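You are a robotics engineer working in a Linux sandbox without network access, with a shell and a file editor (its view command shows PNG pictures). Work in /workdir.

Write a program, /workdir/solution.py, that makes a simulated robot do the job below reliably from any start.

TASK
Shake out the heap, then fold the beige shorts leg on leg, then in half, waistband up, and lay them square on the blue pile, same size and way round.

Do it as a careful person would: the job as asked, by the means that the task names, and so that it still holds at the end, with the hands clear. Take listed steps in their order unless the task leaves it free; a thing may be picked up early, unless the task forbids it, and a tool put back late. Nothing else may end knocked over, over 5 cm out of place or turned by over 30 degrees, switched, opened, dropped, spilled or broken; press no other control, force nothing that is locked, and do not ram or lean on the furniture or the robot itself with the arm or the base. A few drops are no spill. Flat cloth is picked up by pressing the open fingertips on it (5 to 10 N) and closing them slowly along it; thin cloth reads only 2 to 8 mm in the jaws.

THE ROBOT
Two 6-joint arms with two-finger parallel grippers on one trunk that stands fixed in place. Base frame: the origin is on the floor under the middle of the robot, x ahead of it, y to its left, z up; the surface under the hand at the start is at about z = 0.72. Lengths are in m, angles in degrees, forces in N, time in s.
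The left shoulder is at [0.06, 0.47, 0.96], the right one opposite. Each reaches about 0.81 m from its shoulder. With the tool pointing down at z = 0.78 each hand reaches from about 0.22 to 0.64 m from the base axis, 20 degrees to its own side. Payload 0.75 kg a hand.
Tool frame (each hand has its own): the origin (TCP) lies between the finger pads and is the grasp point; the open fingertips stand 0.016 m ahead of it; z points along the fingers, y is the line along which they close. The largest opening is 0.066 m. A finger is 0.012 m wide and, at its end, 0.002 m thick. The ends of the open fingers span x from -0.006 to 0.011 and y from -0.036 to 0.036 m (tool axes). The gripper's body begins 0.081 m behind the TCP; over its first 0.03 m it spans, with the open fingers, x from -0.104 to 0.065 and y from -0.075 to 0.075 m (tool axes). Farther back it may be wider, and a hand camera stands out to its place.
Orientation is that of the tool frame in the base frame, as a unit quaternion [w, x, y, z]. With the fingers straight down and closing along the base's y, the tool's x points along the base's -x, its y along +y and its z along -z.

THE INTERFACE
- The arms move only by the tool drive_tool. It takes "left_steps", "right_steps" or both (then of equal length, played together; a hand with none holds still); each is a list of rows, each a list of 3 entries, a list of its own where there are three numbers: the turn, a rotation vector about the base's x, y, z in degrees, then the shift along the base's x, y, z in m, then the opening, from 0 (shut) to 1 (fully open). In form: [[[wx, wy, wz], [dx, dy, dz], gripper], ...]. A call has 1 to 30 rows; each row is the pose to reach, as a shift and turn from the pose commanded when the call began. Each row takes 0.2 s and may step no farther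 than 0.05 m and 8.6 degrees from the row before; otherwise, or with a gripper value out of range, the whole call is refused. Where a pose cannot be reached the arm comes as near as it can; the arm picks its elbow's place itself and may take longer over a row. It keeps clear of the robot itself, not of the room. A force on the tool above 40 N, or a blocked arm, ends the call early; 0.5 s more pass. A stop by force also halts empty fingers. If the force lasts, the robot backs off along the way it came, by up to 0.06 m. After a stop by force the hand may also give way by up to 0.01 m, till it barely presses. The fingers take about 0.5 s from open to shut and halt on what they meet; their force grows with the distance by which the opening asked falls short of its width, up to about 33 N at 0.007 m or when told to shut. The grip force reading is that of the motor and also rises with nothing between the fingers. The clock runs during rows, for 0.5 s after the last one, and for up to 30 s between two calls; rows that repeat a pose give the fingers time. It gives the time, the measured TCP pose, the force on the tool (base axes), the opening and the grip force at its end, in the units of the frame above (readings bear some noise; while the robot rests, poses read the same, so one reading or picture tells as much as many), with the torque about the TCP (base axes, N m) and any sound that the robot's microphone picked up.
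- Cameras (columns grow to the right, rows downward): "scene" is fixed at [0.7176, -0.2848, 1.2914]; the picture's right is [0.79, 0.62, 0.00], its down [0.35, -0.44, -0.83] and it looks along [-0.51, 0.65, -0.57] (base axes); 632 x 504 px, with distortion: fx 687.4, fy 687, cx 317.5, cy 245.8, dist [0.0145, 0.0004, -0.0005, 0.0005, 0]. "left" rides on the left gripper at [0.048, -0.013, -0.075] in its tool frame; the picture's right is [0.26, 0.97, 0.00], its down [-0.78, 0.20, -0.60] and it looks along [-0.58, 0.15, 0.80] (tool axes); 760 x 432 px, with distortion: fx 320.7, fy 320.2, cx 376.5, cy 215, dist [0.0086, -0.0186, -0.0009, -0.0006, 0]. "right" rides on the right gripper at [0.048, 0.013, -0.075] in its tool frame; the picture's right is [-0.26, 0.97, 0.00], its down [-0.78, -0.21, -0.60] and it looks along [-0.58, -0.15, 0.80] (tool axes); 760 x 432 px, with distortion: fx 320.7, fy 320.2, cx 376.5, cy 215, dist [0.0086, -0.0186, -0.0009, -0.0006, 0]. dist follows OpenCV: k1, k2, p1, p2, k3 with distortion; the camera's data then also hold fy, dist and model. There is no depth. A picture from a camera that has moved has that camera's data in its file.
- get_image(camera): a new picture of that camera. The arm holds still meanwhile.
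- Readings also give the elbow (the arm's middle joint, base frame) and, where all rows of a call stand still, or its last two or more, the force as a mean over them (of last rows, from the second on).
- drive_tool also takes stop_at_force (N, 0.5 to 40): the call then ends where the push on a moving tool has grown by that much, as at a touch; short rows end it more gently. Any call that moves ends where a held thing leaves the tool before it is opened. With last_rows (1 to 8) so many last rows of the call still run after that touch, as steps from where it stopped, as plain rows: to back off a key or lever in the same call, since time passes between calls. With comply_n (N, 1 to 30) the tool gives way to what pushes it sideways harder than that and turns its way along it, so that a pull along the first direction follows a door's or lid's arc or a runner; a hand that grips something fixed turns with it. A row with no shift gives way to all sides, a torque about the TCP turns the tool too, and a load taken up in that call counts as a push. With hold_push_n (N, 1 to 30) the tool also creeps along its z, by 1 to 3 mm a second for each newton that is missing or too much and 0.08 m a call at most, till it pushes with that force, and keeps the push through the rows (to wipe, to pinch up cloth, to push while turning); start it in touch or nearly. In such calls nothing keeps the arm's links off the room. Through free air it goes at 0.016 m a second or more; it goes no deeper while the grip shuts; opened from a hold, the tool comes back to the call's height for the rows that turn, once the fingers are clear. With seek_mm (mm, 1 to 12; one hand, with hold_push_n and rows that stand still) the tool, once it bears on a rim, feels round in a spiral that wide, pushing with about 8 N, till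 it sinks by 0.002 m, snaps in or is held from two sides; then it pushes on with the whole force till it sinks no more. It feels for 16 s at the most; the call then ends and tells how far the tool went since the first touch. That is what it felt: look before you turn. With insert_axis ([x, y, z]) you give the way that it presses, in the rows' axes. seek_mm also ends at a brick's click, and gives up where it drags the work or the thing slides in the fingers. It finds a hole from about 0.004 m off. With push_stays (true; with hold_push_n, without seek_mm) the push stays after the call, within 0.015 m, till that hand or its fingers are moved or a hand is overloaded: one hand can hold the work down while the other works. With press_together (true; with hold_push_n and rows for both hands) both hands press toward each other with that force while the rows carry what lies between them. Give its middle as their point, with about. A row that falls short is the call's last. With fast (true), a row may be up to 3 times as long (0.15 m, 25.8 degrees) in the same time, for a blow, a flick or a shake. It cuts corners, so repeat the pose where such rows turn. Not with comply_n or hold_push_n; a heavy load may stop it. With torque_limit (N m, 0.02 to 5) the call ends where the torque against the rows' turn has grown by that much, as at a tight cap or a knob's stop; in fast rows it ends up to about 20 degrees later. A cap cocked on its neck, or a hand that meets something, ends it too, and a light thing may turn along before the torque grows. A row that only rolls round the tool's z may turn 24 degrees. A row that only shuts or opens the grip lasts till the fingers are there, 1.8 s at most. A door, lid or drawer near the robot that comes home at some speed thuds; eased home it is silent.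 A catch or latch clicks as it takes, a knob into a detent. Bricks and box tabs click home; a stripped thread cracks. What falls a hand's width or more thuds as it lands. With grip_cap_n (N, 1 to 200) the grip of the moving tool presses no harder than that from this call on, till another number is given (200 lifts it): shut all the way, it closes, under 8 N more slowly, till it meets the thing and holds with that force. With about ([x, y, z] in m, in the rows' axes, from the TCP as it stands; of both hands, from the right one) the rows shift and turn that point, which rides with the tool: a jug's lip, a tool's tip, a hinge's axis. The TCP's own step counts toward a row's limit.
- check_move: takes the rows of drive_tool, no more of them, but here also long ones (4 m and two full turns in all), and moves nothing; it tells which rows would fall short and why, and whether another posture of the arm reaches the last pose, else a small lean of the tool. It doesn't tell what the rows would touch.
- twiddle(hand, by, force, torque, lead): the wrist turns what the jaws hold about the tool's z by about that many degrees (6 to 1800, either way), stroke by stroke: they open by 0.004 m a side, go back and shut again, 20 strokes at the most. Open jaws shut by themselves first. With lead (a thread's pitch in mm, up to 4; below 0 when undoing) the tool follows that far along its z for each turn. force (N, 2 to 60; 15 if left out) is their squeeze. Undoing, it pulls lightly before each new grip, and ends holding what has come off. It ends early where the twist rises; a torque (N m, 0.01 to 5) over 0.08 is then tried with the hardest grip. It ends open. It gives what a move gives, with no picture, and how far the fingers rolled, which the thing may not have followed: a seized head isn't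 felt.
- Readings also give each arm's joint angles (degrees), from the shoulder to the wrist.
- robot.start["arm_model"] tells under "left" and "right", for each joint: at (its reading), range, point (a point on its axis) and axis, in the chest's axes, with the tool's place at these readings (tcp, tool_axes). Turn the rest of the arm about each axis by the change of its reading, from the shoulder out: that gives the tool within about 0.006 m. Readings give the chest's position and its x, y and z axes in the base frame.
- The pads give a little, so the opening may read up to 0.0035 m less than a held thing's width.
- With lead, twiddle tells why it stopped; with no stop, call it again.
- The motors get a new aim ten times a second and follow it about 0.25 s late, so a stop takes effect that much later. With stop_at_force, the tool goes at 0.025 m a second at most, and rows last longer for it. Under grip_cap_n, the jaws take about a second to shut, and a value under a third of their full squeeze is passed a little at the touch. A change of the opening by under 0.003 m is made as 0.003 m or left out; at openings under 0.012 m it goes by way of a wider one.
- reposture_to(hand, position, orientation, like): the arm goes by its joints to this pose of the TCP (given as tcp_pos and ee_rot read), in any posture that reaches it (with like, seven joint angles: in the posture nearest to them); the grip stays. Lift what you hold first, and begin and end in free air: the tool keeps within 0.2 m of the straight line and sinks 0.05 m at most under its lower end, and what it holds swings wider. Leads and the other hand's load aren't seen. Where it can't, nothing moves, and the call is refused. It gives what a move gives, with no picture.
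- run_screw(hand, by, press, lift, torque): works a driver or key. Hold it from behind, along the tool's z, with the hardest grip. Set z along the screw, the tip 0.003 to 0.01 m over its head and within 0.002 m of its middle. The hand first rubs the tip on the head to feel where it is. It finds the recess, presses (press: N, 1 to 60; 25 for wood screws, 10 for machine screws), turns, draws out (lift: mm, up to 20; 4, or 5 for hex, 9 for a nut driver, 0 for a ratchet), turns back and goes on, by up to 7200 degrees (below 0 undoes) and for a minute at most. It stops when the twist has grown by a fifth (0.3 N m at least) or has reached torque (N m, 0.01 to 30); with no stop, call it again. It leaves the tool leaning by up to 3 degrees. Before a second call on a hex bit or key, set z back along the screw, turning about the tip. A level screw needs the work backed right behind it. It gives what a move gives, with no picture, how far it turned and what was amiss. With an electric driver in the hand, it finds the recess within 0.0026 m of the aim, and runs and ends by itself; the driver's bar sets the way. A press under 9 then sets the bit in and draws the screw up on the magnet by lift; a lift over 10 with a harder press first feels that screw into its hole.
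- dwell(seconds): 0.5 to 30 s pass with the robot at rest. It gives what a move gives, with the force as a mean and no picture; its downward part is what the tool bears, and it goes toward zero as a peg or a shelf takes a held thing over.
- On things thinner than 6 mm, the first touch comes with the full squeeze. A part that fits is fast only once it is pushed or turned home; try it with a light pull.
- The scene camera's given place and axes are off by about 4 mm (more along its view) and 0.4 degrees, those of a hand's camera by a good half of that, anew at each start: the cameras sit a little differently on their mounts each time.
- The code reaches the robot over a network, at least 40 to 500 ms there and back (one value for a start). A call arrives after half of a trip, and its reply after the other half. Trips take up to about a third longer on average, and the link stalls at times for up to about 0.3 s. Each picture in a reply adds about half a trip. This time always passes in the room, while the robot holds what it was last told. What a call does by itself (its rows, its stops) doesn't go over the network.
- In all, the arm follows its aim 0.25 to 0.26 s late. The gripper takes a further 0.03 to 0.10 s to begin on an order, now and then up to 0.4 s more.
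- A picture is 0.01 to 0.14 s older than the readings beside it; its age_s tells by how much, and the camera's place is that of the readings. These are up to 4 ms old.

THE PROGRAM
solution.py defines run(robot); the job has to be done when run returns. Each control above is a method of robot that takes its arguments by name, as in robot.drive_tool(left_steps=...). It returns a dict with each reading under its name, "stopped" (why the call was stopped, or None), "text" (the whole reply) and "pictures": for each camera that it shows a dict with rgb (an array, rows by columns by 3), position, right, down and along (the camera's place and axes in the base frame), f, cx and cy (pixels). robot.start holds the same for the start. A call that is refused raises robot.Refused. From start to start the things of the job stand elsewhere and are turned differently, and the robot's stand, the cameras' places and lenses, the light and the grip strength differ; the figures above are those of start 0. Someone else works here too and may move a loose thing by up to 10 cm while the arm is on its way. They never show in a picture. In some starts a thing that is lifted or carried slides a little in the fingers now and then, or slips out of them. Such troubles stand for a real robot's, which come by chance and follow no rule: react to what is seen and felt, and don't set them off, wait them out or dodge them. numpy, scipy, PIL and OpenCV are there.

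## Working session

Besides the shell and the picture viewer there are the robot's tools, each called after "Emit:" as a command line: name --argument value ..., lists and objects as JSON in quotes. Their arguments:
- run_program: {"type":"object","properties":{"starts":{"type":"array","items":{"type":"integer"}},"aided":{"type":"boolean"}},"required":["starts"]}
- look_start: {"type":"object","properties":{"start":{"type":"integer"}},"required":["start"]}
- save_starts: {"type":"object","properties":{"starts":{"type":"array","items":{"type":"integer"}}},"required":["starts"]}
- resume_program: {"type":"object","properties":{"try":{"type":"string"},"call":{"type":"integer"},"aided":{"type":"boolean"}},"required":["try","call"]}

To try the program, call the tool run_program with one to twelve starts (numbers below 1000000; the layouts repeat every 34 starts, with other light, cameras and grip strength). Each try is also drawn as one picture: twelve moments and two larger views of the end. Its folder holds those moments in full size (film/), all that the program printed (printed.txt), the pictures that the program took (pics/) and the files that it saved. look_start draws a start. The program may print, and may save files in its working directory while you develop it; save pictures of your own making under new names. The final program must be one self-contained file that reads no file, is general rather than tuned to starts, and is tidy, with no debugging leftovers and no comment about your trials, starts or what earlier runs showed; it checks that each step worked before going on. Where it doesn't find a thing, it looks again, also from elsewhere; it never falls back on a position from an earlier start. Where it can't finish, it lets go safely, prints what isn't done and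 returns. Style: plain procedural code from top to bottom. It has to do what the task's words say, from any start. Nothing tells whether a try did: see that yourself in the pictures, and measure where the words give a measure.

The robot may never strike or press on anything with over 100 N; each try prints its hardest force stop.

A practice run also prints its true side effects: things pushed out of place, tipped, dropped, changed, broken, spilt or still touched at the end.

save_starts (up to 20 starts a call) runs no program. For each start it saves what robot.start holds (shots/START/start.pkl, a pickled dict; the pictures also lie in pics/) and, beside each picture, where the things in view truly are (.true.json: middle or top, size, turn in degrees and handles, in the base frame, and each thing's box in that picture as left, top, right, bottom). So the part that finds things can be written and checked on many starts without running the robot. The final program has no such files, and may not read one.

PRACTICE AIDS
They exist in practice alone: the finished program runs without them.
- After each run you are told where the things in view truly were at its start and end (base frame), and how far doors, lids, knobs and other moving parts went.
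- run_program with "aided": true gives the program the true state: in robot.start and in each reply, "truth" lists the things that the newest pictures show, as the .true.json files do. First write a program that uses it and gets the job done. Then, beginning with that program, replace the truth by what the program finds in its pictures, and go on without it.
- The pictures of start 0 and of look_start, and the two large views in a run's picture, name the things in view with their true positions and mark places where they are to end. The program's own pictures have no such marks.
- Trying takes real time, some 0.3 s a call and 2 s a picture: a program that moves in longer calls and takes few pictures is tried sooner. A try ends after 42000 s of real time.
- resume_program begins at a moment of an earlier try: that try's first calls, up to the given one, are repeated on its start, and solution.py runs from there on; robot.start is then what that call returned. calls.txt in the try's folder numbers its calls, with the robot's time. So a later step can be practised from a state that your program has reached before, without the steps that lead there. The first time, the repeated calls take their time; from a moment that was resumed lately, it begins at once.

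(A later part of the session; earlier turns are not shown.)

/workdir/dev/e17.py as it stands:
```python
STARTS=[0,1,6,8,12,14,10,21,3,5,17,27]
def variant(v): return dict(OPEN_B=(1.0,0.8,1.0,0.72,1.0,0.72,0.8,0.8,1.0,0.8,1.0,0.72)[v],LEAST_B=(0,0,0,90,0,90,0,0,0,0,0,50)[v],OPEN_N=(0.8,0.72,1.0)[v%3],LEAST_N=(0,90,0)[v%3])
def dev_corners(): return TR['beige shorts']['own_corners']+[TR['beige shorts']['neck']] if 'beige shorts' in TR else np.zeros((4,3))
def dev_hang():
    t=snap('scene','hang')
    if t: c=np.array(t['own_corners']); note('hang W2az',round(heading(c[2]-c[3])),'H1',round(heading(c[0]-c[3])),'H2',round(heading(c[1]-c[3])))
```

```bash
cd /workdir/dev; ls; wc -l a_arm.py b_see.py c_find.py d_job.py devlib.py e17.py mock.py; cat a_arm.py
```

```text
a_arm.py
a_arm_018.py
a_arm_019.py
a_arm_020.py
a_arm_021.py
a_arm_old.py
b_see.py
brief.py
build.sh
c_find.py
c_find_019.py
c_find_020.py
c_find_021.py
cal.py
chain.py
d_job.py
d_job_012.py
d_job_014.py
d_job_017.py
d_job_018.py
d_job_019.py
d_job_020.py
d_job_021.py
devlib.py
e1.py
e10.py
e11.py
e12.py
e13.py
e14.py
e15.py
e16.py
e17.py
e2.py
e3.py
e4.py
e5.py
e6.py
e7.py
e8.py
e9.py
edit.py
fitk.py
ids.py
lay.py
lg.sh
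lib0.py
lib1.py
lib2.py
mock.py
show.py
t_base.py
t_blue.py
t_cal.py
t_fan.py
t_gap.py
t_half.py
t_heap.py
t_place.py
t_sc.py
t_seam.py
t_shape.py
t_top.py
t_tow.py
t_w.py
t_wb.py
t_x.py
t_y.py
t_z.py
u.py
widths.py
  234 a_arm.py
  270 b_see.py
  156 c_find.py
  629 d_job.py
   36 devlib.py
    6 e17.py
   54 mock.py
 1385 total
import re

import cv2
import numpy as np
from scipy.optimize import least_squares
from scipy.spatial.transform import Rotation as Rot

HANDS = ('left', 'right')
SIDE = {'left': 1, 'right': -1}
OTHER = {'left': 'right', 'right': 'left'}
SHOULDER = {h: np.array([0.06, 0.47 * SIDE[h], 0.96]) for h in HANDS}
UPPER_ARM, FOREARM, HAND, ELBOW_OFFSET = 0.3059, 0.30, 0.20, 11.3
TIP_DEPTH, GRIP_DEPTH, HALF_OPENING = 0.016, 0.012, 0.033
DOWN = Rot.from_quat([0, 1, 0, 0])
TABLE = 0.72
BOARD_THICKNESS, PILE_HEIGHT, CLUTTER_HEIGHT = 0.008, 0.04, 0.09
UP = np.array([0.0, 0.0, 1.0])
CELL, MAP_ORIGIN, MAP_SHAPE = 0.002, np.array([0.08, -0.7]), (880, 480)
GREEN, TAN, BLUE, GREY_BLUE, HIDDEN = 1, 2, 3, 4, 5
OPEN_FINGERS = (((0, 135), (280, 113), (280, 150), (135, 432), (0, 432)),
                ((473, 195), (488, 167), (700, 275), (760, 290), (760, 432), (524, 432)))
SHUT_FINGERS = (((700, 432), (696, 305), (540, 246), (481, 212), (380, 146), (253, 190), (177, 172), (115, 250), (105, 432)),)
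SURVEY_POSES = ((0.35, 0.4, 1.12, 15, -80), (0.32, 0.22, 1.15, 5, 0), (0.35, 0.42, 1.12, 15, 80),
                (0.42, 0.48, 1.15, 30, 165), (0.42, 0.15, 1.13, 38, 165))
SWING, NEAREST, FARTHEST = 40, 0.255, 0.695
PUSH, SQUEEZE = 9, 14
BITE, SWEEP, MARGIN, HEM, BOTH_LEGS = 0.04, 0.025, 0.019, 0.035, 0.005
INSET, SKID, SLACK, WIDEST_GAP = 0.018, 0.005, 0.02, 0.036
WAIST_SPAN, STROKE, LIFT = 0.365, 0.3, 0.045
RISE, LEG, BEND = 0.278, 0.2, 0.004
DOUBLED = np.array([(-RISE, 0), (0, 0), (LEG, 0.04), (LEG, 0.305), (0, 0.28), (-RISE, 0.19)])
PULLS = ((0.27, 0.12), (0.26, 0.18), (0.25, 0.22), (0.24, 0.26))
WRISTS = ((-80, -30), (-20, -50), (-160, -10))
TOW_GRIPS = ((112, 180), (-125, 180), (-55, -90))

S = {}


# ---------------------------------------------------------------- geometry

def wrap(angle):
    return (angle + 180) % 360 - 180


def heading(v):
    return np.degrees(np.arctan2(v[1], v[0]))


def towards(angle):
    return np.array([np.cos(np.radians(angle)), np.sin(np.radians(angle))])


def unit(v):
    return np.asarray(v, float) / (np.linalg.norm(v, axis=-1, keepdims=True) + 1e-12)


def at(xy, z):
    return np.array([xy[0], xy[1], z], float)


def within(place, points):
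    """Points given along and to the left of a place (x, y, heading), in the base frame."""
    return place[:2] + np.asarray(points) @ np.array([towards(place[2]), towards(place[2] + 90)])


def seen_from(place, points):
    """Points of the base frame, along and to the left of a place."""
    return (np.asarray(points) - place[:2]) @ np.array([towards(place[2]), towards(place[2] + 90)]).T


def turn_z(angle):
    return Rot.from_euler('z', angle, degrees=True)


def orient(yaw, lean=0, lean_to=0):
    """Tool pointing down, its -x along yaw, then tipped so that it points towards lean_to."""
    return Rot.from_rotvec(np.radians(lean) * at(towards(lean_to - 90), 0)) * turn_z(yaw) * DOWN


def azimuth(h, p):
    return heading(np.asarray(p)[:2] - SHOULDER[h][:2])


def distance(h, p):
    return np.linalg.norm(np.asarray(p)[:2] - SHOULDER[h][:2])


def radial(h, p, lean=0, twist=0):
    """Tool leaning outward in the plane of the arm."""
    return orient(azimuth(h, p) + twist, lean, azimuth(h, p))


def forward(h, q):
    """Tool position and rotation matrix from pan, lift, elbow, roll, pitch and twist."""
    upper, fore, wrist = Rot.from_euler('ZYZ', [[q[0], q[1] + ELBOW_OFFSET, 0], [q[0], q[1] + q[2], 0], q[3:]],
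                                        degrees=True).as_matrix()
    tool = fore @ wrist
    return SHOULDER[h] + upper[:, 2] * UPPER_ARM + fore[:, 2] * FOREARM + tool[:, 2] * HAND, tool


def inverse(h, p, tool):
    """The joint angles of a pose, and the wrist's place as seen from the shoulder."""
    wrist = np.asarray(p) - HAND * tool.apply(UP) - SHOULDER[h]
    d = np.clip(np.linalg.norm(wrist), 0.1, 0.6)
    bend = 180 - np.degrees(np.arccos((UPPER_ARM ** 2 + FOREARM ** 2 - d * d) / (2 * UPPER_ARM * FOREARM)))
    lift = np.degrees(np.arctan2(np.hypot(*wrist[:2]), wrist[2])
                      - np.arccos((UPPER_ARM ** 2 + d * d - FOREARM ** 2) / (2 * UPPER_ARM * d)))
    fore = Rot.from_euler('ZY', [heading(wrist), lift + bend], degrees=True)
    roll, pitch, twist = (fore.inv() * tool).as_euler('ZYZ', degrees=True)
    if abs(roll) > 100:
        roll, pitch, twist = wrap(roll + 180), -pitch, wrap(twist + 180)
    return np.array([heading(wrist), lift - ELBOW_OFFSET, bend + ELBOW_OFFSET, roll, pitch, twist]), wrist


def reachable(h, p, tool, spare=0.0):
    """Whether the arm takes this pose with some room left in every joint."""
    q, wrist = inverse(h, p, tool)
    _, lift, _, roll, pitch, twist = q - S['fit'][h][6:]
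    out = np.hypot(*wrist[:2]) + spare
    return (0.13 < np.hypot(out, wrist[2]) < 0.592 and out > 0.08 and lift < 68
            and abs(roll) < 85 and -100 < pitch < 120 and abs(twist) < 168)


def reach_pose(h, tip, yaw, least_lean=0, swing=0):
    """Pose with the fingertips at tip and the least lean; tip gives way, upward or inward, if no lean reaches it."""
    tip = np.array(tip, float)
    twist = np.clip(yaw - azimuth(h, tip), -160, 160)
    if tip[0] < NEAREST and tip[2] < 0.88 and least_lean == 0:
        tool = orient(azimuth(h, tip) + twist, min(45, (NEAREST - tip[0]) / 0.0013), 180)
        return tip - GRIP_DEPTH * tool.apply(UP), tool
    for _ in range(70):
        for lean in range(least_lean, max(least_lean, int(np.interp(tip[2], (0.755, 0.85), (48, 90)))) + 1, 3):
            tool = orient(azimuth(h, tip) + twist, lean, azimuth(h, tip) + swing)
            p = tip - GRIP_DEPTH * tool.apply(UP)
            if reachable(h, p, tool, 0.012):
                return p, tool
        outward = towards(azimuth(h, tip)) * np.sign(distance(h, tip) - 0.4)
        tip += 0.008 * (UP if tip[2] < 0.8 and distance(h, tip) > 0.4 else at(-outward, 0))
    return p, tool


def with_errors(h, p, tool, sign):
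    """A pose as read turned into the true one (sign 1), or the other way round (sign -1)."""
    q = inverse(h, p, tool)[0]
    before, after = forward(h, q), forward(h, q + sign * S['fit'][h][6:])
    return [p + after[0] - before[0], Rot.from_matrix(after[1] @ before[1].T) * tool]


# ---------------------------------------------------------------- moving

def reading(h):
    w, x, y, z = S['reply'][h + '_ee_rot']
    return [np.array(S['reply'][h + '_tcp_pos']), Rot.from_quat([x, y, z, w])]


def measured(h):
    return with_errors(h, *reading(h), 1)


def fingertip(h):
    p, tool = measured(h)
    return p + GRIP_DEPTH * tool.apply(UP)


def between(h, a, b, s, by_joints):
    """Pose part way from a to b, either by the joints or straight with the tool turning along with the arm."""
    grip = a[2] + (b[2] - a[2]) * s
    if by_joints:
        ends = [inverse(h, *e[:2])[0] for e in (a, b)]
        p, axes = forward(h, ends[0] + (ends[1] - ends[0]) * s)
        return [p, Rot.from_matrix(axes), grip]
    ends = [(turn_z(-azimuth(h, e[0])) * e[1] * DOWN.inv()).as_euler('YXZ') for e in (a, b)]
    p = a[0] + (b[0] - a[0]) * s
    return [p, turn_z(azimuth(h, p)) * Rot.from_euler('YXZ', ends[0] + (ends[1] - ends[0]) * s) * DOWN, grip]


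def row_sizes(paths):
    return np.array([(np.linalg.norm(a[0] - b[0]), np.degrees((a[1] * b[1].inv()).magnitude()))
                     for rows in paths for a, b in zip(rows, rows[1:])])


def way(p=None, tool=None, grip=None, step=0.048, rows=1, by_joints=False):
    """A waypoint; what is left out stays as it is. step is the longest row, rows their least number."""
    return {'pose': [None if p is None else np.array(p, float), tool, grip], 'step': step, 'rows': rows,
            'by_joints': by_joints}


def plan(ways):
    """The poses to send for these waypoints, row by row, and the row at which each waypoint is reached."""
    path, arrivals = {h: [S['sent'][h][:2] + S[h][2:]] for h in ways}, []
    for points in zip(*ways.values()):
        goal, least = {}, 1
        for h, w in zip(ways, points):
            w['pose'] = pose = [old if new is None else new for old, new in zip(S[h], w['pose'])]
            least = max(least, w['rows'], int(np.ceil(np.linalg.norm(pose[0] - S[h][0]) / w['step'] - 1e-6)))
            S[h], goal[h] = list(pose), with_errors(h, *pose[:2], -1) + pose[2:]
        for count in range(least, least + 60):
            shares = np.arange(count + 1) / count
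            if not arrivals and any(w['by_joints'] for w in points):
                shares = np.r_[0, np.linspace(0.35 / count, 1, count + 1)]
            part = {h: [between(h, path[h][-1], goal[h], s, w['by_joints'] or count > least + 20) for s in shares]
                    for h, w in zip(ways, points)}
            if (row_sizes(part.values()) < [0.14, 24]).all():
                break
        for h in ways:
            path[h] += part[h][1:]
        arrivals.append(len(path[h]) - 1)
    return path, arrivals


def move(ways, hold=0, tries=3, **options):
    """Drives each hand through its waypoints, all in step; after a stop it goes on more slowly. False if it fell short."""
    path, arrivals = plan(ways)
    path = {h: rows + rows[-1:] * hold for h, rows in path.items()}
    fast = {'fast': True} if (row_sizes(path.values()) > [0.0498, 8.5]).any() else {}
    for first in range(0, arrivals[-1] + hold, 30):
        steps = {h + '_steps': [[np.degrees((r[1] * rows[first][1].inv()).as_rotvec()).round(4).tolist(),
                                 (r[0] - rows[first][0]).round(6).tolist(), float(np.clip(r[2], 0, 1))]
                                for r in rows[first + 1:first + 31]] for h, rows in path.items()}
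        reply = S['reply'] = S['robot'].drive_tool(**steps, **fast, **options)
        short = ' '.join(str(reply[key]) for key in reply if 'reach' in key)
        if reply['stopped'] or short:
            note('STOPPED', reply['stopped'], short, arrivals)  # DEV
            row = first + int((re.findall(r'row (\d+)', reply['stopped'] or short) + [1])[0])
            for h in ways:
                S[h], S['sent'][h] = measured(h) + path[h][row][2:], reading(h)
            done = int(np.searchsorted(arrivals[:-1], row)) + bool(short)
            if tries == 1 or done == len(arrivals):
                return False
            rest = {h: [dict(w, step=min(w['step'], 0.04)) for w in points[done:]] for h, points in ways.items()}
            return move(rest, hold, tries - 1, **options)
    S['sent'].update({h: rows[-1] for h, rows in path.items()})
    return True
```

```bash
cd /workdir/dev; cat d_job.py
```

```text
# ---------------------------------------------------------------- looking

def picture(h):
    reply = S['robot'].get_image(camera=h)
    record(h, reply)  # DEV
    view = make_view(h, reply['pictures'][h])
    return settle(view) if 'board' in S['fit'] else view


def rest_way(h):
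    p = np.array([0.33, 0.42 * SIDE[h], 1.08])
    return way(p, radial(h, p, 15, 60 * SIDE[h]), 1, 0.12, by_joints=True)


def look_way(h, xy, height, swing=0):
    """Waypoint from which the hand's camera sees xy from above, between its fingers."""
    lean_to = azimuth(h, xy) + swing * SIDE[h]
    for lean in range(47, 100, 4):
        tool = orient(lean_to + 155 * SIDE[h], lean, lean_to)
        ray = tool.apply([-0.78, 0.13 * SIDE[h], 0.62])
        p = at(xy, TABLE) + ray * height / ray[2] - tool.apply([0.048, -0.013 * SIDE[h], -0.075])
        if reachable(h, p, tool, 0.025):
            return way(p, tool, 1, 0.12, by_joints=True)
    return look_way(h, xy, height, swing - 10) if swing > 0 else rest_way(h)


def look(targets, height, swings=(0,), parked=()):
    """Pictures from above of each hand's target."""
    views = []
    for swing in swings:
        ways = {h: [look_way(h, xy, height, swing)] for h, xy in targets.items()}
        move({**ways, **{h: [rest_way(h)] for h in parked}}, hold=1)
        views += [picture(h) for h in targets]
    return views


def watch(xy):
    """A picture of xy from the right hand, which stays high on its own side."""
    wrist = at(SHOULDER['right'][:2] + 0.465 * towards(azimuth('right', xy) - 4), 1.29)
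    tool = radial('right', wrist, 8 + np.degrees(np.arctan2(distance('right', xy) - 0.53, 0.52)), -162)
    if (tool * S['right'][1].inv()).magnitude() > np.radians(5):
        move({'right': [way(wrist + HAND * tool.apply(UP), tool, 1, 0.12, by_joints=True)]}, hold=1)
    return picture('right')


def survey():
    """Looks round, calibrates the cameras and finds table, pile, heap and clutter."""
    views = [make_view(h, start) for h, start in S['robot'].start['pictures'].items()]
    for rise in (0.0, 0.1):
        for x, y, z, lean, twist in SURVEY_POSES:
            move({h: [way([x, y * SIDE[h], z + rise], radial(h, [x, y * SIDE[h]], lean, twist * SIDE[h]), 1, 0.1)]
                  for h in HANDS}, hold=1)
            views += [picture(h) for h in HANDS]
        table = guess_table(views)
        if table is None:
            continue
        S['fit']['table'] = table
        calibrate(views, (0.15, 0.08, 0.04))
        pile = find_pile(views)
        if pile is None:
            continue
        S['fit']['board'] = guess_board(views, fit_box(pile))
        calibrate(views, (0.04, 0.02))
        cloth, pile = find_cloth(views)[0], find_pile(views)
        if cloth is None or pile is None:
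            continue
        S['pile'] = fit_box(pile)
        S['middle'], S['clutter'] = cells_of(cloth).mean(0), find_clutter(views, cloth)
        S['near'] = np.sort(box_corners(S['fit']['table'])[:, 0])[:2].mean()
        S['room'] = [cells_of(S['clutter'])[:, 1].max(initial=-0.35), box_corners(S['fit']['board'])[:, 1].min()]
        note('survey', S['near'], np.array(S['room']), S['pile'], S['fit']['left'][6:].round(1), S['fit']['right'][6:].round(1))  # DEV
        return True
    return False


# ---------------------------------------------------------------- handling cloth

def touch_point(xy, tool, level):
    """Where the TCP is when the fingertips touch the level at xy."""
    axes = tool.as_matrix()
    tip = TIP_DEPTH * axes[:, 2]
    return at(xy - tip[:2], level - tip[2] - min(0.011 * axes[2, 0], -0.006 * axes[2, 0]))


def clears_clutter(p, tool):
    """Whether the gripper's body keeps off what else stands on the table."""
    body = p + tool.apply([[x, side * y, -0.07] for x, y in ((0, 0), (0, 0.08), (-0.105, 0.04), (0.075, 0.04)) for side in (1, -1)])
    return not (sample(S['clutter'], body) & (body[:, 2] < TABLE + CLUTTER_HEIGHT)).any()


def has_room(p, tool):
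    """Whether the gripper's body keeps off the clutter and off the robot's own stand."""
    return (p - 0.07 * tool.apply(UP))[0] > NEAREST and clears_clutter(p, tool)


def pinch_tool(h, places, yaws, leeway=30, leans=range(-36, 46, 4)):
    """The most upright tool with level fingertips that reaches the places, its pads about along one of yaws."""
    choices = [(abs(off) * 20 / max(leeway, 1) + abs(lean) + 25 * rank, yaw + off, lean)
               for rank, yaw in enumerate(yaws) for off in range(-leeway, leeway + 1, 10) for lean in leans]
    for _, yaw, lean in sorted(choices):
        tool = orient(yaw, lean, yaw if abs(wrap(yaw - azimuth(h, places[0]))) < 90 else yaw + 180)
        touches = [touch_point(xy, tool, TABLE) for xy in places]
        if all(reachable(h, p - 0.01 * UP, tool, 0.012) and has_room(p, tool) for p in touches):
            return tool
    return None


def edge_bite(h, point, outward, yaws, **limits):
    """A pinch over an edge: one finger pins the cloth, the other sweeps in from beside it."""
    start = point + outward * (HALF_OPENING - BITE)
    places = [start, start - outward * SWEEP]
    return places + [pinch_tool(h, places, yaws, **limits)]


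def ridge_bite(h, edge, outward, yaw, opening, least=0):
    """A pinch of all layers next to an edge: both fingers stand on the cloth, with the pads as near yaw as the arm allows."""
    for off in range(least, 91, 10):
        place = edge - outward * (MARGIN + opening * HALF_OPENING * towards(off)[1])
        tool = pinch_tool(h, [place], [yaw - SIDE[h] * off], 0)
        if tool is not None:
            break
    note('ridge', h, place, off, None if tool is None else round(np.degrees(np.arccos(-0.999999 * tool.apply(UP)[2]))))  # DEV
    return [place, place - 0.002 * outward, tool]


def corner_bite(h, corner, facing, **limits):
    """A pinch across the tip of a corner."""
    inward = unit(sum(corner['edges']))
    place = corner['point'] + inward * (0.018 + corner['blunt'])
    return [place, place + 0.003 * inward, pinch_tool(h, [place], [heading(inward) + facing], 50, **limits)]


def holds(hands):
    return all(0.0005 < S['reply'][h + '_width'] < 0.035 for h in hands)


def press(touch):
    """Sinks the fingertips of each hand onto its touch point till they push on the cloth."""
    for h in touch:
        S['sent'][h] = reading(h)
    push = {'hold': 5, 'tries': 1, 'hold_push_n': PUSH, 'insert_axis': [0, 0, -1]}
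    if not move({h: [way(touch[h] + 0.004 * UP, rows=3)] for h in touch}, **push):
        move({h: [way(rows=3)] for h in touch}, **push)
    report('press', touch)  # DEV
    for h in touch:
        S[h][0] = at(S[h][0], measured(h)[0][2] - 0.005)
        S['sent'][h] = with_errors(h, *S[h][:2], -1)


def pinch(bites, cloth, level=TABLE, opening=1.0):
    """Presses the open fingertips down and closes them; a bite is where they land, where they meet, and the tool."""
    if any(tool is None for _, _, tool in bites.values()):
        note('no tool', {h: b[0].round(3) for h, b in bites.items()})  # DEV
        return False
    S['facing'].update({h: 90 * np.sign(tool.apply([-1, 0, 0])[1]) for h, (_, _, tool) in bites.items()})
    touch = {h: touch_point(start - SKID * towards(azimuth(h, start)), tool, level) for h, (start, _, tool) in bites.items()}
    ways = {}
    for h, (_, _, tool) in bites.items():
        back = -tool.apply(UP) if tool.apply([1, 0, 0])[2] < 0 else UP
        ways[h] = [way(touch[h] + 0.09 * back + 0.08 * UP, tool, 1, 0.11, by_joints=True), way(touch[h] + 0.09 * back)]
    if not move(ways):
        return False
    tag('hover')  # DEV
    for h in bites if level == TABLE and cloth is not None else ():
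        shift = cloth_shift(picture(h), cloth, bites[h][0], level)
        if shift is None:
            return False
        touch[h][:2] += shift
    move({h: [way(touch[h] + 0.055 * UP, grip=opening), way(touch[h] + 0.025 * UP)] for h in bites})
    report('low', bites)  # DEV
    press(touch)
    meet = {h: S[h][0] + at(end - start, 0) for h, (start, end, _) in bites.items()}
    move({h: [way(meet[h], grip=0.15, rows=5), way(meet[h] + 0.006 * UP, grip=0)] for h in bites}, hold=1, grip_cap_n=200)
    report('shut', bites)  # DEV
    move({h: [way(meet[h] + 0.012 * UP, grip=0), way(rows=2), way(meet[h] + 0.05 * UP, rows=2)] for h in bites},
         grip_cap_n=SQUEEZE)
    report('lift', bites)  # DEV
    if not holds(bites):
        release(bites)
        return False
    return True


def release(hands, away=np.zeros(2), rise=0.0):
    """Opens the fingers, and on leaving wipes what stood up between them down towards away."""
    ways = {}
    for h in hands:
        p, tool = S[h][:2]
        ways[h] = []
        for far, up, grip, rows in ((0.01, 0.002 + rise, 0.55, 3), (0.04, 0.01 + rise, 0.55, 3), (0.048, 0.05, 0.55, 2),
                                    (0.03, 0.13, 1, 2)):
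            pose = p + at(far * away, up), tool
            if not (reachable(h, *pose) and clears_clutter(*pose)):
                pose = carry(h, pose[0] + GRIP_DEPTH * tool.apply(UP), tool_yaw(h), lean=30)['pose'][:2]
            ways[h].append(way(*pose, grip, rows=rows))
    move(ways, grip_cap_n=200)


def carry(h, tip, yaw, step=0.048, lean=0):
    """Waypoint that brings the fingertips to tip, or as far above it as the clutter asks for."""
    for rise in np.arange(0, 0.1, 0.01):
        p, tool = reach_pose(h, tip + rise * UP, yaw, lean)
        if clears_clutter(p - 0.012 * UP, tool):
            break
    return way(p, tool, step=step)


def tool_yaw(h):
    """The yaw that the hand's tool would have if it stood upright, counted on from the arm's own heading."""
    _, _, z, w = (S[h][1] * DOWN.inv()).as_quat()
    return azimuth(h, S[h][0]) + wrap(2 * np.degrees(np.arctan2(z, w)) - azimuth(h, S[h][0]))


def dangle(xy, z, wrist, step):
    """Waypoint for the left hand while the shorts hang from it; wrist is its twist and its swing."""
    return way(*reach_pose('left', at(xy, z), azimuth('left', xy) + wrist[0], 42, wrist[1]), step=step, by_joints=True)


def shake(hands, times):
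    move({h: [way(S[h][0] - 0.1 * k * UP, step=0.12) for _ in range(times) for k in (1, 0)] for h in hands}, hold=1)
    report('shake', hands)  # DEV
    return holds(hands)


def carry_between(span, stations):
    """Carries an edge between the hands; a station is its middle, its yaw, the row length and the tools' lean."""
    move({h: [carry(h, middle + at(SIDE[h] * span / 2 * towards(yaw + 90), 0), yaw + S['facing'][h], step, lean)
              for middle, yaw, step, lean in stations] for h in HANDS})
    return holds(HANDS)


def fling(lane):
    """Shakes the shorts by their waistband, swings them out along the lane and draws them back to its start."""
    far = max((s for s in np.arange(0.2, 0.42, 0.01)
               if all(distance(h, within(lane, (s, SIDE[h] * WAIST_SPAN / 2))) < FARTHEST for h in HANDS)), default=0.2)
    track = [(far - STROKE, 1.31, 0.08, 57), (far, 1.27, STROKE / 2.9, 66), (far + 0.008, 1.265, 0.1, 66),
             (far + 0.008, 1.16, 0.12, 63), (far - 0.03, 1.06, 0.12, 54), (0.13, 0.86, 0.07, 27), (0.03, 0.77, 0.045, 0),
             (0, TABLE + 0.012, 0.03, 0)]
    stations = [(at(within(lane, (s, 0)), z), lane[2], step, lean) for s, z, step, lean in track]
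    if not (carry_between(WAIST_SPAN - 0.05, [([0.36, lane[1], 1.0], 0, 0.06, 30)])
            and carry_between(WAIST_SPAN, stations[:1]) and shake(HANDS, 3)):
        return False
    snap('scene', 'spread'); note('fling', lane, float(far))  # DEV
    return carry_between(WAIST_SPAN, stations[1:])


def put_down():
    """Lays whatever the hands still hold on the middle of the table, and lets go."""
    x, y = max(0.33, S['near'] + 0.12), np.clip(S['room'][0] + 0.22, 0.02, 0.14)
    if holds(HANDS):
        span = np.linalg.norm(fingertip('left') - fingertip('right'))
        carry_between(span, [([0.5, y, 1.2], 0, 0.07, 54), ([x, y, TABLE + 0.03], 0, 0.05, 33)])
    else:
        for h in HANDS:
            if holds([h]):
                tips = [0.45, y - 0.12 * SIDE[h], 1.25], [0.45, y, 0.95], [0.42, y + 0.1 * SIDE[h], TABLE + 0.05]
                move({OTHER[h]: [rest_way(OTHER[h])]})
                move({h: [carry(h, tip, -90 * SIDE[h], 0.07) for tip in tips]})
    held = [h for h in HANDS if holds([h])]
    if held:
        S['hints'], S['middle'] = [fingertip(held[-1])[:2]], np.array([x + 0.1, y])
        release(held)


# ---------------------------------------------------------------- shaking out

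def take_first_corner():
    """The left hand pinches the corner of the heap that looks most like one of the waistband's."""
    for attempt in range(4):
        tag('heap')  # DEV
        cloth, bare = find_cloth(look({'left': S['middle']}, 0.42 + 0.04 * attempt, (0, SWING), ['right']))
        if cloth is None:
            continue
        S['middle'] = cells_of(cloth).mean(0)
        corners = sorted(find_corners(cloth, bare), key=lambda corner: roundness(corner) + 60 * min(
            [np.linalg.norm(corner['point'] - hint) for hint in S['hints']], default=0))
        dev_corner(corners, (2, 3))  # DEV
        bites = [bite for bite in (corner_bite('left', corner, 180) for corner in corners[:3]) if bite[2] is not None]
        if bites and pinch({'left': bites[0]}, cloth, opening=0.72):
            return True
    return False


def far_corners(cloth, bare, goal):
    """The corners near goal that may end the waistband, whose other end the left hand holds."""
    held, found = fingertip('left'), []
    for corner in find_corners(cloth, bare):
        span, to_hand = np.linalg.norm(at(corner['point'], TABLE) - held), unit(held[:2] - corner['point'])
        if (0.26 < span < 0.38 and max(edge @ to_hand for edge in corner['edges']) > 0.3
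                and np.linalg.norm(corner['point'] - goal) < 0.13 and roundness(corner) < 8):
            found.append(corner)
    dev_corner(sorted(found, key=roundness), (2, 3), find_corners(cloth, bare), held)  # DEV
    return sorted(found, key=roundness)


def take_second_corner():
    """Shakes the shorts from the left hand, lays them out in a curve, and pinches the waistband's far corner."""
    goal = np.array([max(0.33, S['near'] + 0.14), np.clip(S['room'][0] + 0.11, 0.05, 0.08)])
    curve = (((-0.033, 0.295), 1.37, 0.1), ((-0.043, 0.32), 1.26, 0.08), ((0.06, 0.04), 1.09, 0.07),
             ((0.1, -0.072), 1.02, 0.06), ((0.2, -0.077), 0.95, 0.05), ((0.275, -0.07), 0.875, 0.04))
    peeling = (((0.285, 0.03), (-0.01, -0.075), 0.4), ((0.25, 0.16), (0.02, -0.11), 0.43), ((0.16, 0.26), (0.02, -0.11), 0.43))
    for wrist in WRISTS:
        here, twist = S['left'][0], -inverse('left', *S['left'][:2])[0][5]
        move({'left': [dangle(here[:2], here[2] + 0.1, (twist, 0), 0.05), dangle(goal + [0.055, 0.05], 1.41, wrist, 0.08)],
              'right': [way(), rest_way('right')]})
        if not shake(['left'], 2):
            return False
        dev_hang()  # DEV
        move({'left': [dangle(goal + offset, z, wrist, step) for offset, z, step in curve]})
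< truncated lines 312-347 >
... shape))].mean()
    note('flat', left, right, float(np.linalg.norm(left - right)), float(covered)); truth('flat')  # DEV
    return cloth, left, right, covered


def shake_out():
    """From the heap to shorts that lie open with their waistband towards the robot."""
    if not (take_first_corner() and take_second_corner() and lay_flat()):
        return None
    for least_waist, least_cover in ((0.37, 1.0), (0.355, 0.85), (0.34, 0.75), (0.34, 0.75)):
        flat = see_flat()
        if flat is None or flat[3] < 0.5:
            return None
        cloth, left, right, covered = flat
        if covered > least_cover and least_waist < np.linalg.norm(left - right) < 0.42:
            return cloth, left, right
        if S['reply']['time_s'] > 118: return cloth, left, right  # DEV
        across = unit(left - right)
        bites = {h: edge_bite(h, end - SIDE[h] * across * INSET, towards(heading(across) + 90), [heading(-SIDE[h] * across)])
                 for h, end in zip(HANDS, (left, right))}
        if pinch(bites, cloth) and not lay_flat():
            return None
    return None


# ---------------------------------------------------------------- folding

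def free_table():
    """How far each cell lies from the table's edge, the pile and the clutter."""
    return depth_in(box_mask(S['fit']['table']) & ~S['clutter'] & ~box_mask(S['fit']['board'], -0.01))


def clearance(room, place, corners):
    """The least room along the line through these corners of a place."""
    return sample(room, within(place, np.linspace(corners[:-1], corners[1:], 6))).min()


def doubled_place():
    """Where the doubled shorts are to lie so that both hands reach their fold line."""
    room = free_table()

    def cost(place):
        inner, outer, waist = within(place, [(0, MARGIN), (0, 0.24), (BITE - RISE, MARGIN)])
        margins = np.r_[clearance(room, place, DOUBLED[1:5]), clearance(room, place, DOUBLED[[4, 5, 0, 1]]) - 0.015,
                        outer[0] - NEAREST - 0.025, 0.69 - distance('right', outer), 0.74 - distance('right', waist),
                        0.68 - distance('left', inner)]
        return np.exp(-margins / 0.02).sum() + abs(place[2] - 100) / 80

    return min((np.array([x, y, turn]) for x in np.arange(0.5, 0.64, 0.01) for y in np.arange(-0.06, 0.36, 0.015)
                for turn in range(80, 131, 5)), key=cost)


def folded_place():
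    """Where the corner between both folds is to lie so that the shorts trail from there square onto the pile."""
    room, goal, final = free_table(), box_corners(S['pile'])[1], S['pile'][4]

    def cost(place):
        length = np.linalg.norm(goal - place[:2])
        steer = 0.25 * (final - place[2]) / length
        astray = wrap(heading(goal - place[:2]) - (final + place[2]) / 2 - 138 - steer)
        far_left, far_right, near_right = within(place, [(0.335, -0.02), (0.335, -0.25), (0, -0.25)])
        margins = np.r_[clearance(room, place, [(0, 0), (0.34, 0), (0.34, -0.2), (0.26, -0.31), (0, -0.3)]),
                        near_right[0] - NEAREST, 0.77 - distance('left', far_left), 0.77 - distance('right', far_right)]
        return np.exp(-margins / 0.02).sum() + (steer / 25) ** 2 + (astray / 12) ** 2 + length

    return min((np.array([x, y, turn]) for x in np.arange(0.28, 0.52, 0.015) for y in np.arange(0.04, 0.46, 0.015)
                for turn in range(-45, 11, 5)), key=cost)


def hang_and_lay(span, drop, lane, direction, lean):
    """Lifts the line between the hands till both halves hang from it, then lays them down along the lane to its start."""
    tips = [fingertip(h)[:2] for h in HANDS]
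    here = np.r_[np.mean(tips, 0), heading(tips[0] - tips[1]) - 90]
    S['facing'] = {h: tool_yaw(h) - here[2] for h in HANDS}
    turning = np.linspace(here, np.r_[within(lane, (-0.2 * direction, 0)), lane[2]], 4)
    if not (carry_between(span, [(at(here, 0.97), here[2], 0.05, 0)] + [(at(p, 1.17), p[2], 0.07, 0) for p in turning])
            and shake(HANDS, 2)):
        return False
    snap('scene', 'line'); report('hung'); note('span', float(span), float(np.linalg.norm(fingertip('left') - fingertip('right'))))  # DEV
    track = ((drop + 0.075, drop + 0.065, 0.06), (drop + 0.065, drop + 0.015, 0.025), (drop + 0.015, drop - 0.045, 0.045),
             (0.14, 0.075, 0.045), (0, 0.028, 0.04))
    return carry_between(span, [(at(within(lane, (-direction * s, 0)), TABLE + z), lane[2], step, lean) for s, z, step in track])


def take_inseams(waist, hem, down):
    """The right hand draws the waistband up till the left one can pinch both legs by their hems."""
    for attempt, (x, height) in enumerate(PULLS):
        tag('gap%d' % attempt)  # DEV
        move({'right': [carry('right', at(waist + (x - waist[0]) * down, TABLE + height), tool_yaw('right'), 0.03, 30)]})
        hem = hem - 0.04 * down
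        views = look({'left': waist + 0.34 * down}, 0.41, (30,))
        cloth, _ = find_cloth(views)
        if cloth is None or not holds(['right']):
            continue
        hem = edge_point(cloth, hem, down, 0.07)
        left, right = inseams(views[0], hem - HEM * down, down)
        hem = (edge_point(cloth, left + 0.03 * towards(heading(down) + 90), down)
               + edge_point(cloth, right - 0.03 * towards(heading(down) + 90), down)) / 2
        middle = hem - HEM * down
        note('inseams', hem, float(height), left, right, float(np.linalg.norm(left - right)))  # DEV
        bite = [middle, middle - 0.002 * down, pinch_tool('left', [middle], [heading(down)], 20)]
        if np.linalg.norm(left - right) < WIDEST_GAP and pinch({'left': bite}, cloth):
            return holds(HANDS)
    return False


def fold_legs(cloth, left, right):
    """Takes the shorts up by their centre line, so that leg falls on leg, and lays them down; gives where."""
    down = towards(heading(left - right) - 90)
    waist = edge_point(cloth, (left + right) / 2, -down)
    hem = edge_point(cloth, waist + (RISE + LEG) * down, down, 0.07)
    note('centre', waist, hem, float((hem - waist) @ down))  # DEV
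    bite = ridge_bite('right', waist, -down, heading(down), OPEN_N, LEAST_N)
    if not (pinch({'right': bite}, cloth, opening=OPEN_N) and take_inseams(waist, hem, down)):
        return None
    span, place = (hem - bite[1]) @ down - HEM, doubled_place()
    lane = np.r_[within(place, (LEG - HEM - span / 2 - 0.015, 0.022)), place[2] - 93]
    if not hang_and_lay(span + SLACK, DOUBLED[:, 1].max(), lane, 1, 0):
        return None
    report('laid'); note('place', place)  # DEV
    S['hints'], S['middle'] = [within(place, DOUBLED[5])], within(place, (-0.06, 0.14))
    release(HANDS, towards(place[2] - 90), 0.004)
    return place


def take_fold_line(place):
    """The hands pinch both ends of the line that halves the doubled shorts."""
    for attempt in range(3):
        tag('doubled')  # DEV
        cloth, _ = find_cloth(look(dict(zip(HANDS, within(place, [(0.09, 0.19), (-0.26, 0.15)]))), 0.55 + 0.02 * attempt))
        if cloth is None:
            continue
        place = fold_corner(cloth, place)
        across = towards(place[2] + 90)
        ends = {'left': edge_point(cloth, place[:2], -across), 'right': edge_point(cloth, within(place, DOUBLED[4]), across)}
        bites = {h: ridge_bite(h, ends[h], -SIDE[h] * across, place[2] - 90, OPEN_B, LEAST_B * (h == 'right')) for h in HANDS}
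        note('doubled', place, seen_from(place, list(ends.values())), 'true', seen_from(place, np.array(dev_corners())[:, :2]))  # DEV
        if pinch(bites, cloth, opening=OPEN_B):
            thin = {h: ridge_bite(h, ends[h] + 0.01 * SIDE[h] * across, -SIDE[h] * across, place[2] - 90, 1)
                    for h in HANDS if S['reply'][h + '_width'] < BOTH_LEGS}
            if not thin:
                return True
            release(thin)
            return pinch(thin, None)
    return False


def fold_half(place):
    """Takes the doubled shorts up by their fold line and lays them down with the waistband on top; gives where."""
    if not take_fold_line(place):
        return None
    span, place = np.linalg.norm(fingertip('left') - fingertip('right')), folded_place()
    if not hang_and_lay(span + SLACK / 2, RISE - 0.018, np.r_[within(place, (0, -0.135)), place[2]], -1, 33):
        return None
    report('over'); note('place', place)  # DEV
    S['hints'], S['middle'] = [within(place, (RISE, -0.18))], within(place, (0.13, -0.14))
    release(['right'], towards(place[2] - 150), 0.004)
    return place


# ---------------------------------------------------------------- stacking

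def see_pile():
    """Where the pile's top is now, or None."""
    tag('pile')  # DEV
    for height in (0.56, 0.62):
        pile = find_pile(look({'left': S['pile'][:2]}, height, (SWING, 0), ['right']))
        if pile is not None:
            S['fit']['board'][:2] += (fit_box(pile) - S['pile'])[:2]
            S['pile'] = fit_box(pile)
            note('pile', S['pile'], TR.get('folded blue shorts'))  # DEV
            return pile
    return None


def tow_path(lead, place, goal):
    """Where to draw the point lead so that the cloth trails from place to goal: the points, its places, and the miss."""
    grip = seen_from(place, lead)
    trail = np.linalg.norm(grip) + 0.012 / np.linalg.norm(grip)

    def follow(x):
        points, turns = [lead], [place[2]]
        for steer in np.interp(np.linspace(0, 5, 20), range(6), x[1:]):
            points.append(points[-1] + x[0] / 20 * towards(turns[-1] + heading(grip) + steer))
            turns.append(turns[-1] + np.degrees(x[0] / 20 * towards(steer)[1] / trail))
        last = np.r_[within(np.r_[points[-1], turns[-1]], -grip), turns[-1]]
        return np.c_[points, turns], (last - goal) * [1, 1, 0.003]

    length = np.linalg.norm((goal - place)[:2]) + 0.01
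    best = least_squares(lambda x: np.r_[follow(x)[1] / 0.003, x[1:] / 60, x[0] / 0.3], np.r_[length, np.linspace(-30, 30, 6)],
                         bounds=([0] + [-60] * 6, [1.7 * length + 0.05] + [60] * 6), x_scale=[0.1] + [20] * 6, max_nfev=30)
    track, miss = follow(best.x)
    return track, np.linalg.norm(miss)


def tow_bite(cloth, place, corner, side):
    """A pinch over one side of the folded shorts, next to one of their corners; both are named by their heading."""
    tip, outward = tip_of(cloth, place[2] + corner), towards(place[2] + side)
    along = unit(place[:2] - tip - outward * ((place[:2] - tip) @ outward))
    return edge_bite('left', edge_point(cloth, tip + 0.032 * along, outward), outward,
                     [place[2] + side - 90, place[2] + side + 90])


def tow(shape, place, pile, side):
    """Draws the folded shorts onto the pile by what the left hand holds, steering by the right hand's camera."""
    goal, slope = S['pile'][[0, 1, 4]], depth_in(box_mask(S['pile']))
    yaw = tool_yaw('left') - place[2]
    tag('carry')  # DEV
    for rows in (14, 20, 20) if sample(pile, place) else (9, 10, 13, 20, 20):
        lead = fingertip('left')[:2]
        track, miss = tow_path(lead, place, goal)
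        if np.linalg.norm(track[-1, :2] - lead) < 0.005 or not holds(['left']):
            break
        stops = track[rows:0:-max(1, int(0.035 / np.linalg.norm(track[1, :2] - lead)))][::-1]
        heights = TABLE + np.interp(sample(slope, stops), (-0.12, -0.06), (0.035, PILE_HEIGHT + LIFT))
        move({'left': [carry('left', at(stop, z), yaw + stop[2]) for stop, z in zip(stops, heights)]})
        guess = np.r_[within(np.r_[fingertip('left')[:2], stops[-1, 2]], -seen_from(place, lead)), stops[-1, 2]]
        place = find_shape([watch(guess[:2])], shape, guess, pile)
        note('towed', float(miss), 'aim', stops[-1], 'hand', fingertip('left'), 'guess', guess, 'seen', place, 'grip', seen_from(place, fingertip('left')[:2]))  # DEV
    move({'left': [carry('left', at(fingertip('left'), TABLE + PILE_HEIGHT + 0.014), yaw + place[2], 0.02)]})
    release(['left'], towards(place[2] + side))
    return place


def stack(shape, place, pile):
    """Brings the folded shorts onto the pile and squares them up; gives how far their corners are off."""
    goal, side = S['pile'][[0, 1, 4]], 165
    for attempt in range(4):
        guess = tow(shape, place, pile, side) if holds(['left']) else place
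        tag('end')  # DEV
        place = find_shape(look({'left': guess[:2]}, 0.56, (SWING, 0), ['right']), shape, guess, pile)
        miss = np.abs(seen_from(goal, within(place, shape)) - shape).max()
        note('stacked', place - goal, float(miss)); truth('end'); snap('scene', 'final')  # DEV
        if attempt == 1 or S['reply']['time_s'] > 215: break  # DEV
        if miss < 0.013 + 0.002 * attempt or attempt == 3:
            break
        cloth = polygon_mask(within(place, shape))
        bite, side = min(((tow_bite(cloth, place, *grip), grip[1]) for grip in TOW_GRIPS),
                         key=lambda choice: tow_path(choice[0][1], place, goal)[1] + (choice[0][2] is None))
        pinch({'left': bite}, cloth, TABLE + (PILE_HEIGHT + 0.008) * sample(pile, bite[1]))
    return miss


# ---------------------------------------------------------------- the job

def do_job():
    """Gives None when the job is done, else what is left undone."""
    if not survey():
        return 'the table, the pile or the heap was not found, so the shorts are neither folded nor stacked'
    for attempt in range(3):
        flat = shake_out()
        doubled = fold_legs(*flat) if flat else None
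        pile = see_pile() if doubled is not None else None
        corner = fold_half(doubled) if pile is not None else None
        tag('folded')  # DEV
        cloth = find_cloth(look({'right': S['middle'] + [0.02, 0.03]}, 0.56))[0] if corner is not None else None
        truth('folded')  # DEV
        if cloth is None:
            put_down()
            if S['reply']['time_s'] > 100: return 'dev stop'  # DEV
            continue
        place, shape, gap = square_up(cloth, pile, corner[2])
        oversize = np.ptp(shape, axis=0) - S['pile'][2:4]
        note('folded', place, 'oversize', oversize, 'gap', float(gap), 'A', seen_from(corner, within(place, [shape[:, 0].min(), shape[:, 1].max()])))  # DEV
        miss = stack(shape, place, pile)
        if miss > 0.025:
            return 'the folded shorts lie %.0f cm off the pile' % (100 * miss)
        if np.abs(oversize).max() > 0.025:
            return 'the folded shorts differ from the size of the pile by %.0f cm' % (100 * np.abs(oversize).max())
        return None
    return 'the shorts could not be folded, and they are not on the pile'


def run(robot):
    S.update(robot=robot, reply=robot.start, hints=[], facing={},
             fit={'scene': np.zeros(6), 'left': np.zeros(12), 'right': np.zeros(12)})
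    S['sent'] = {h: reading(h) for h in HANDS}
    for h in HANDS:
        S[h] = measured(h) + [1.0]
    dev_start()  # DEV
    undone = do_job()
    if undone:
        print('Not done: %s.' % undone)
```

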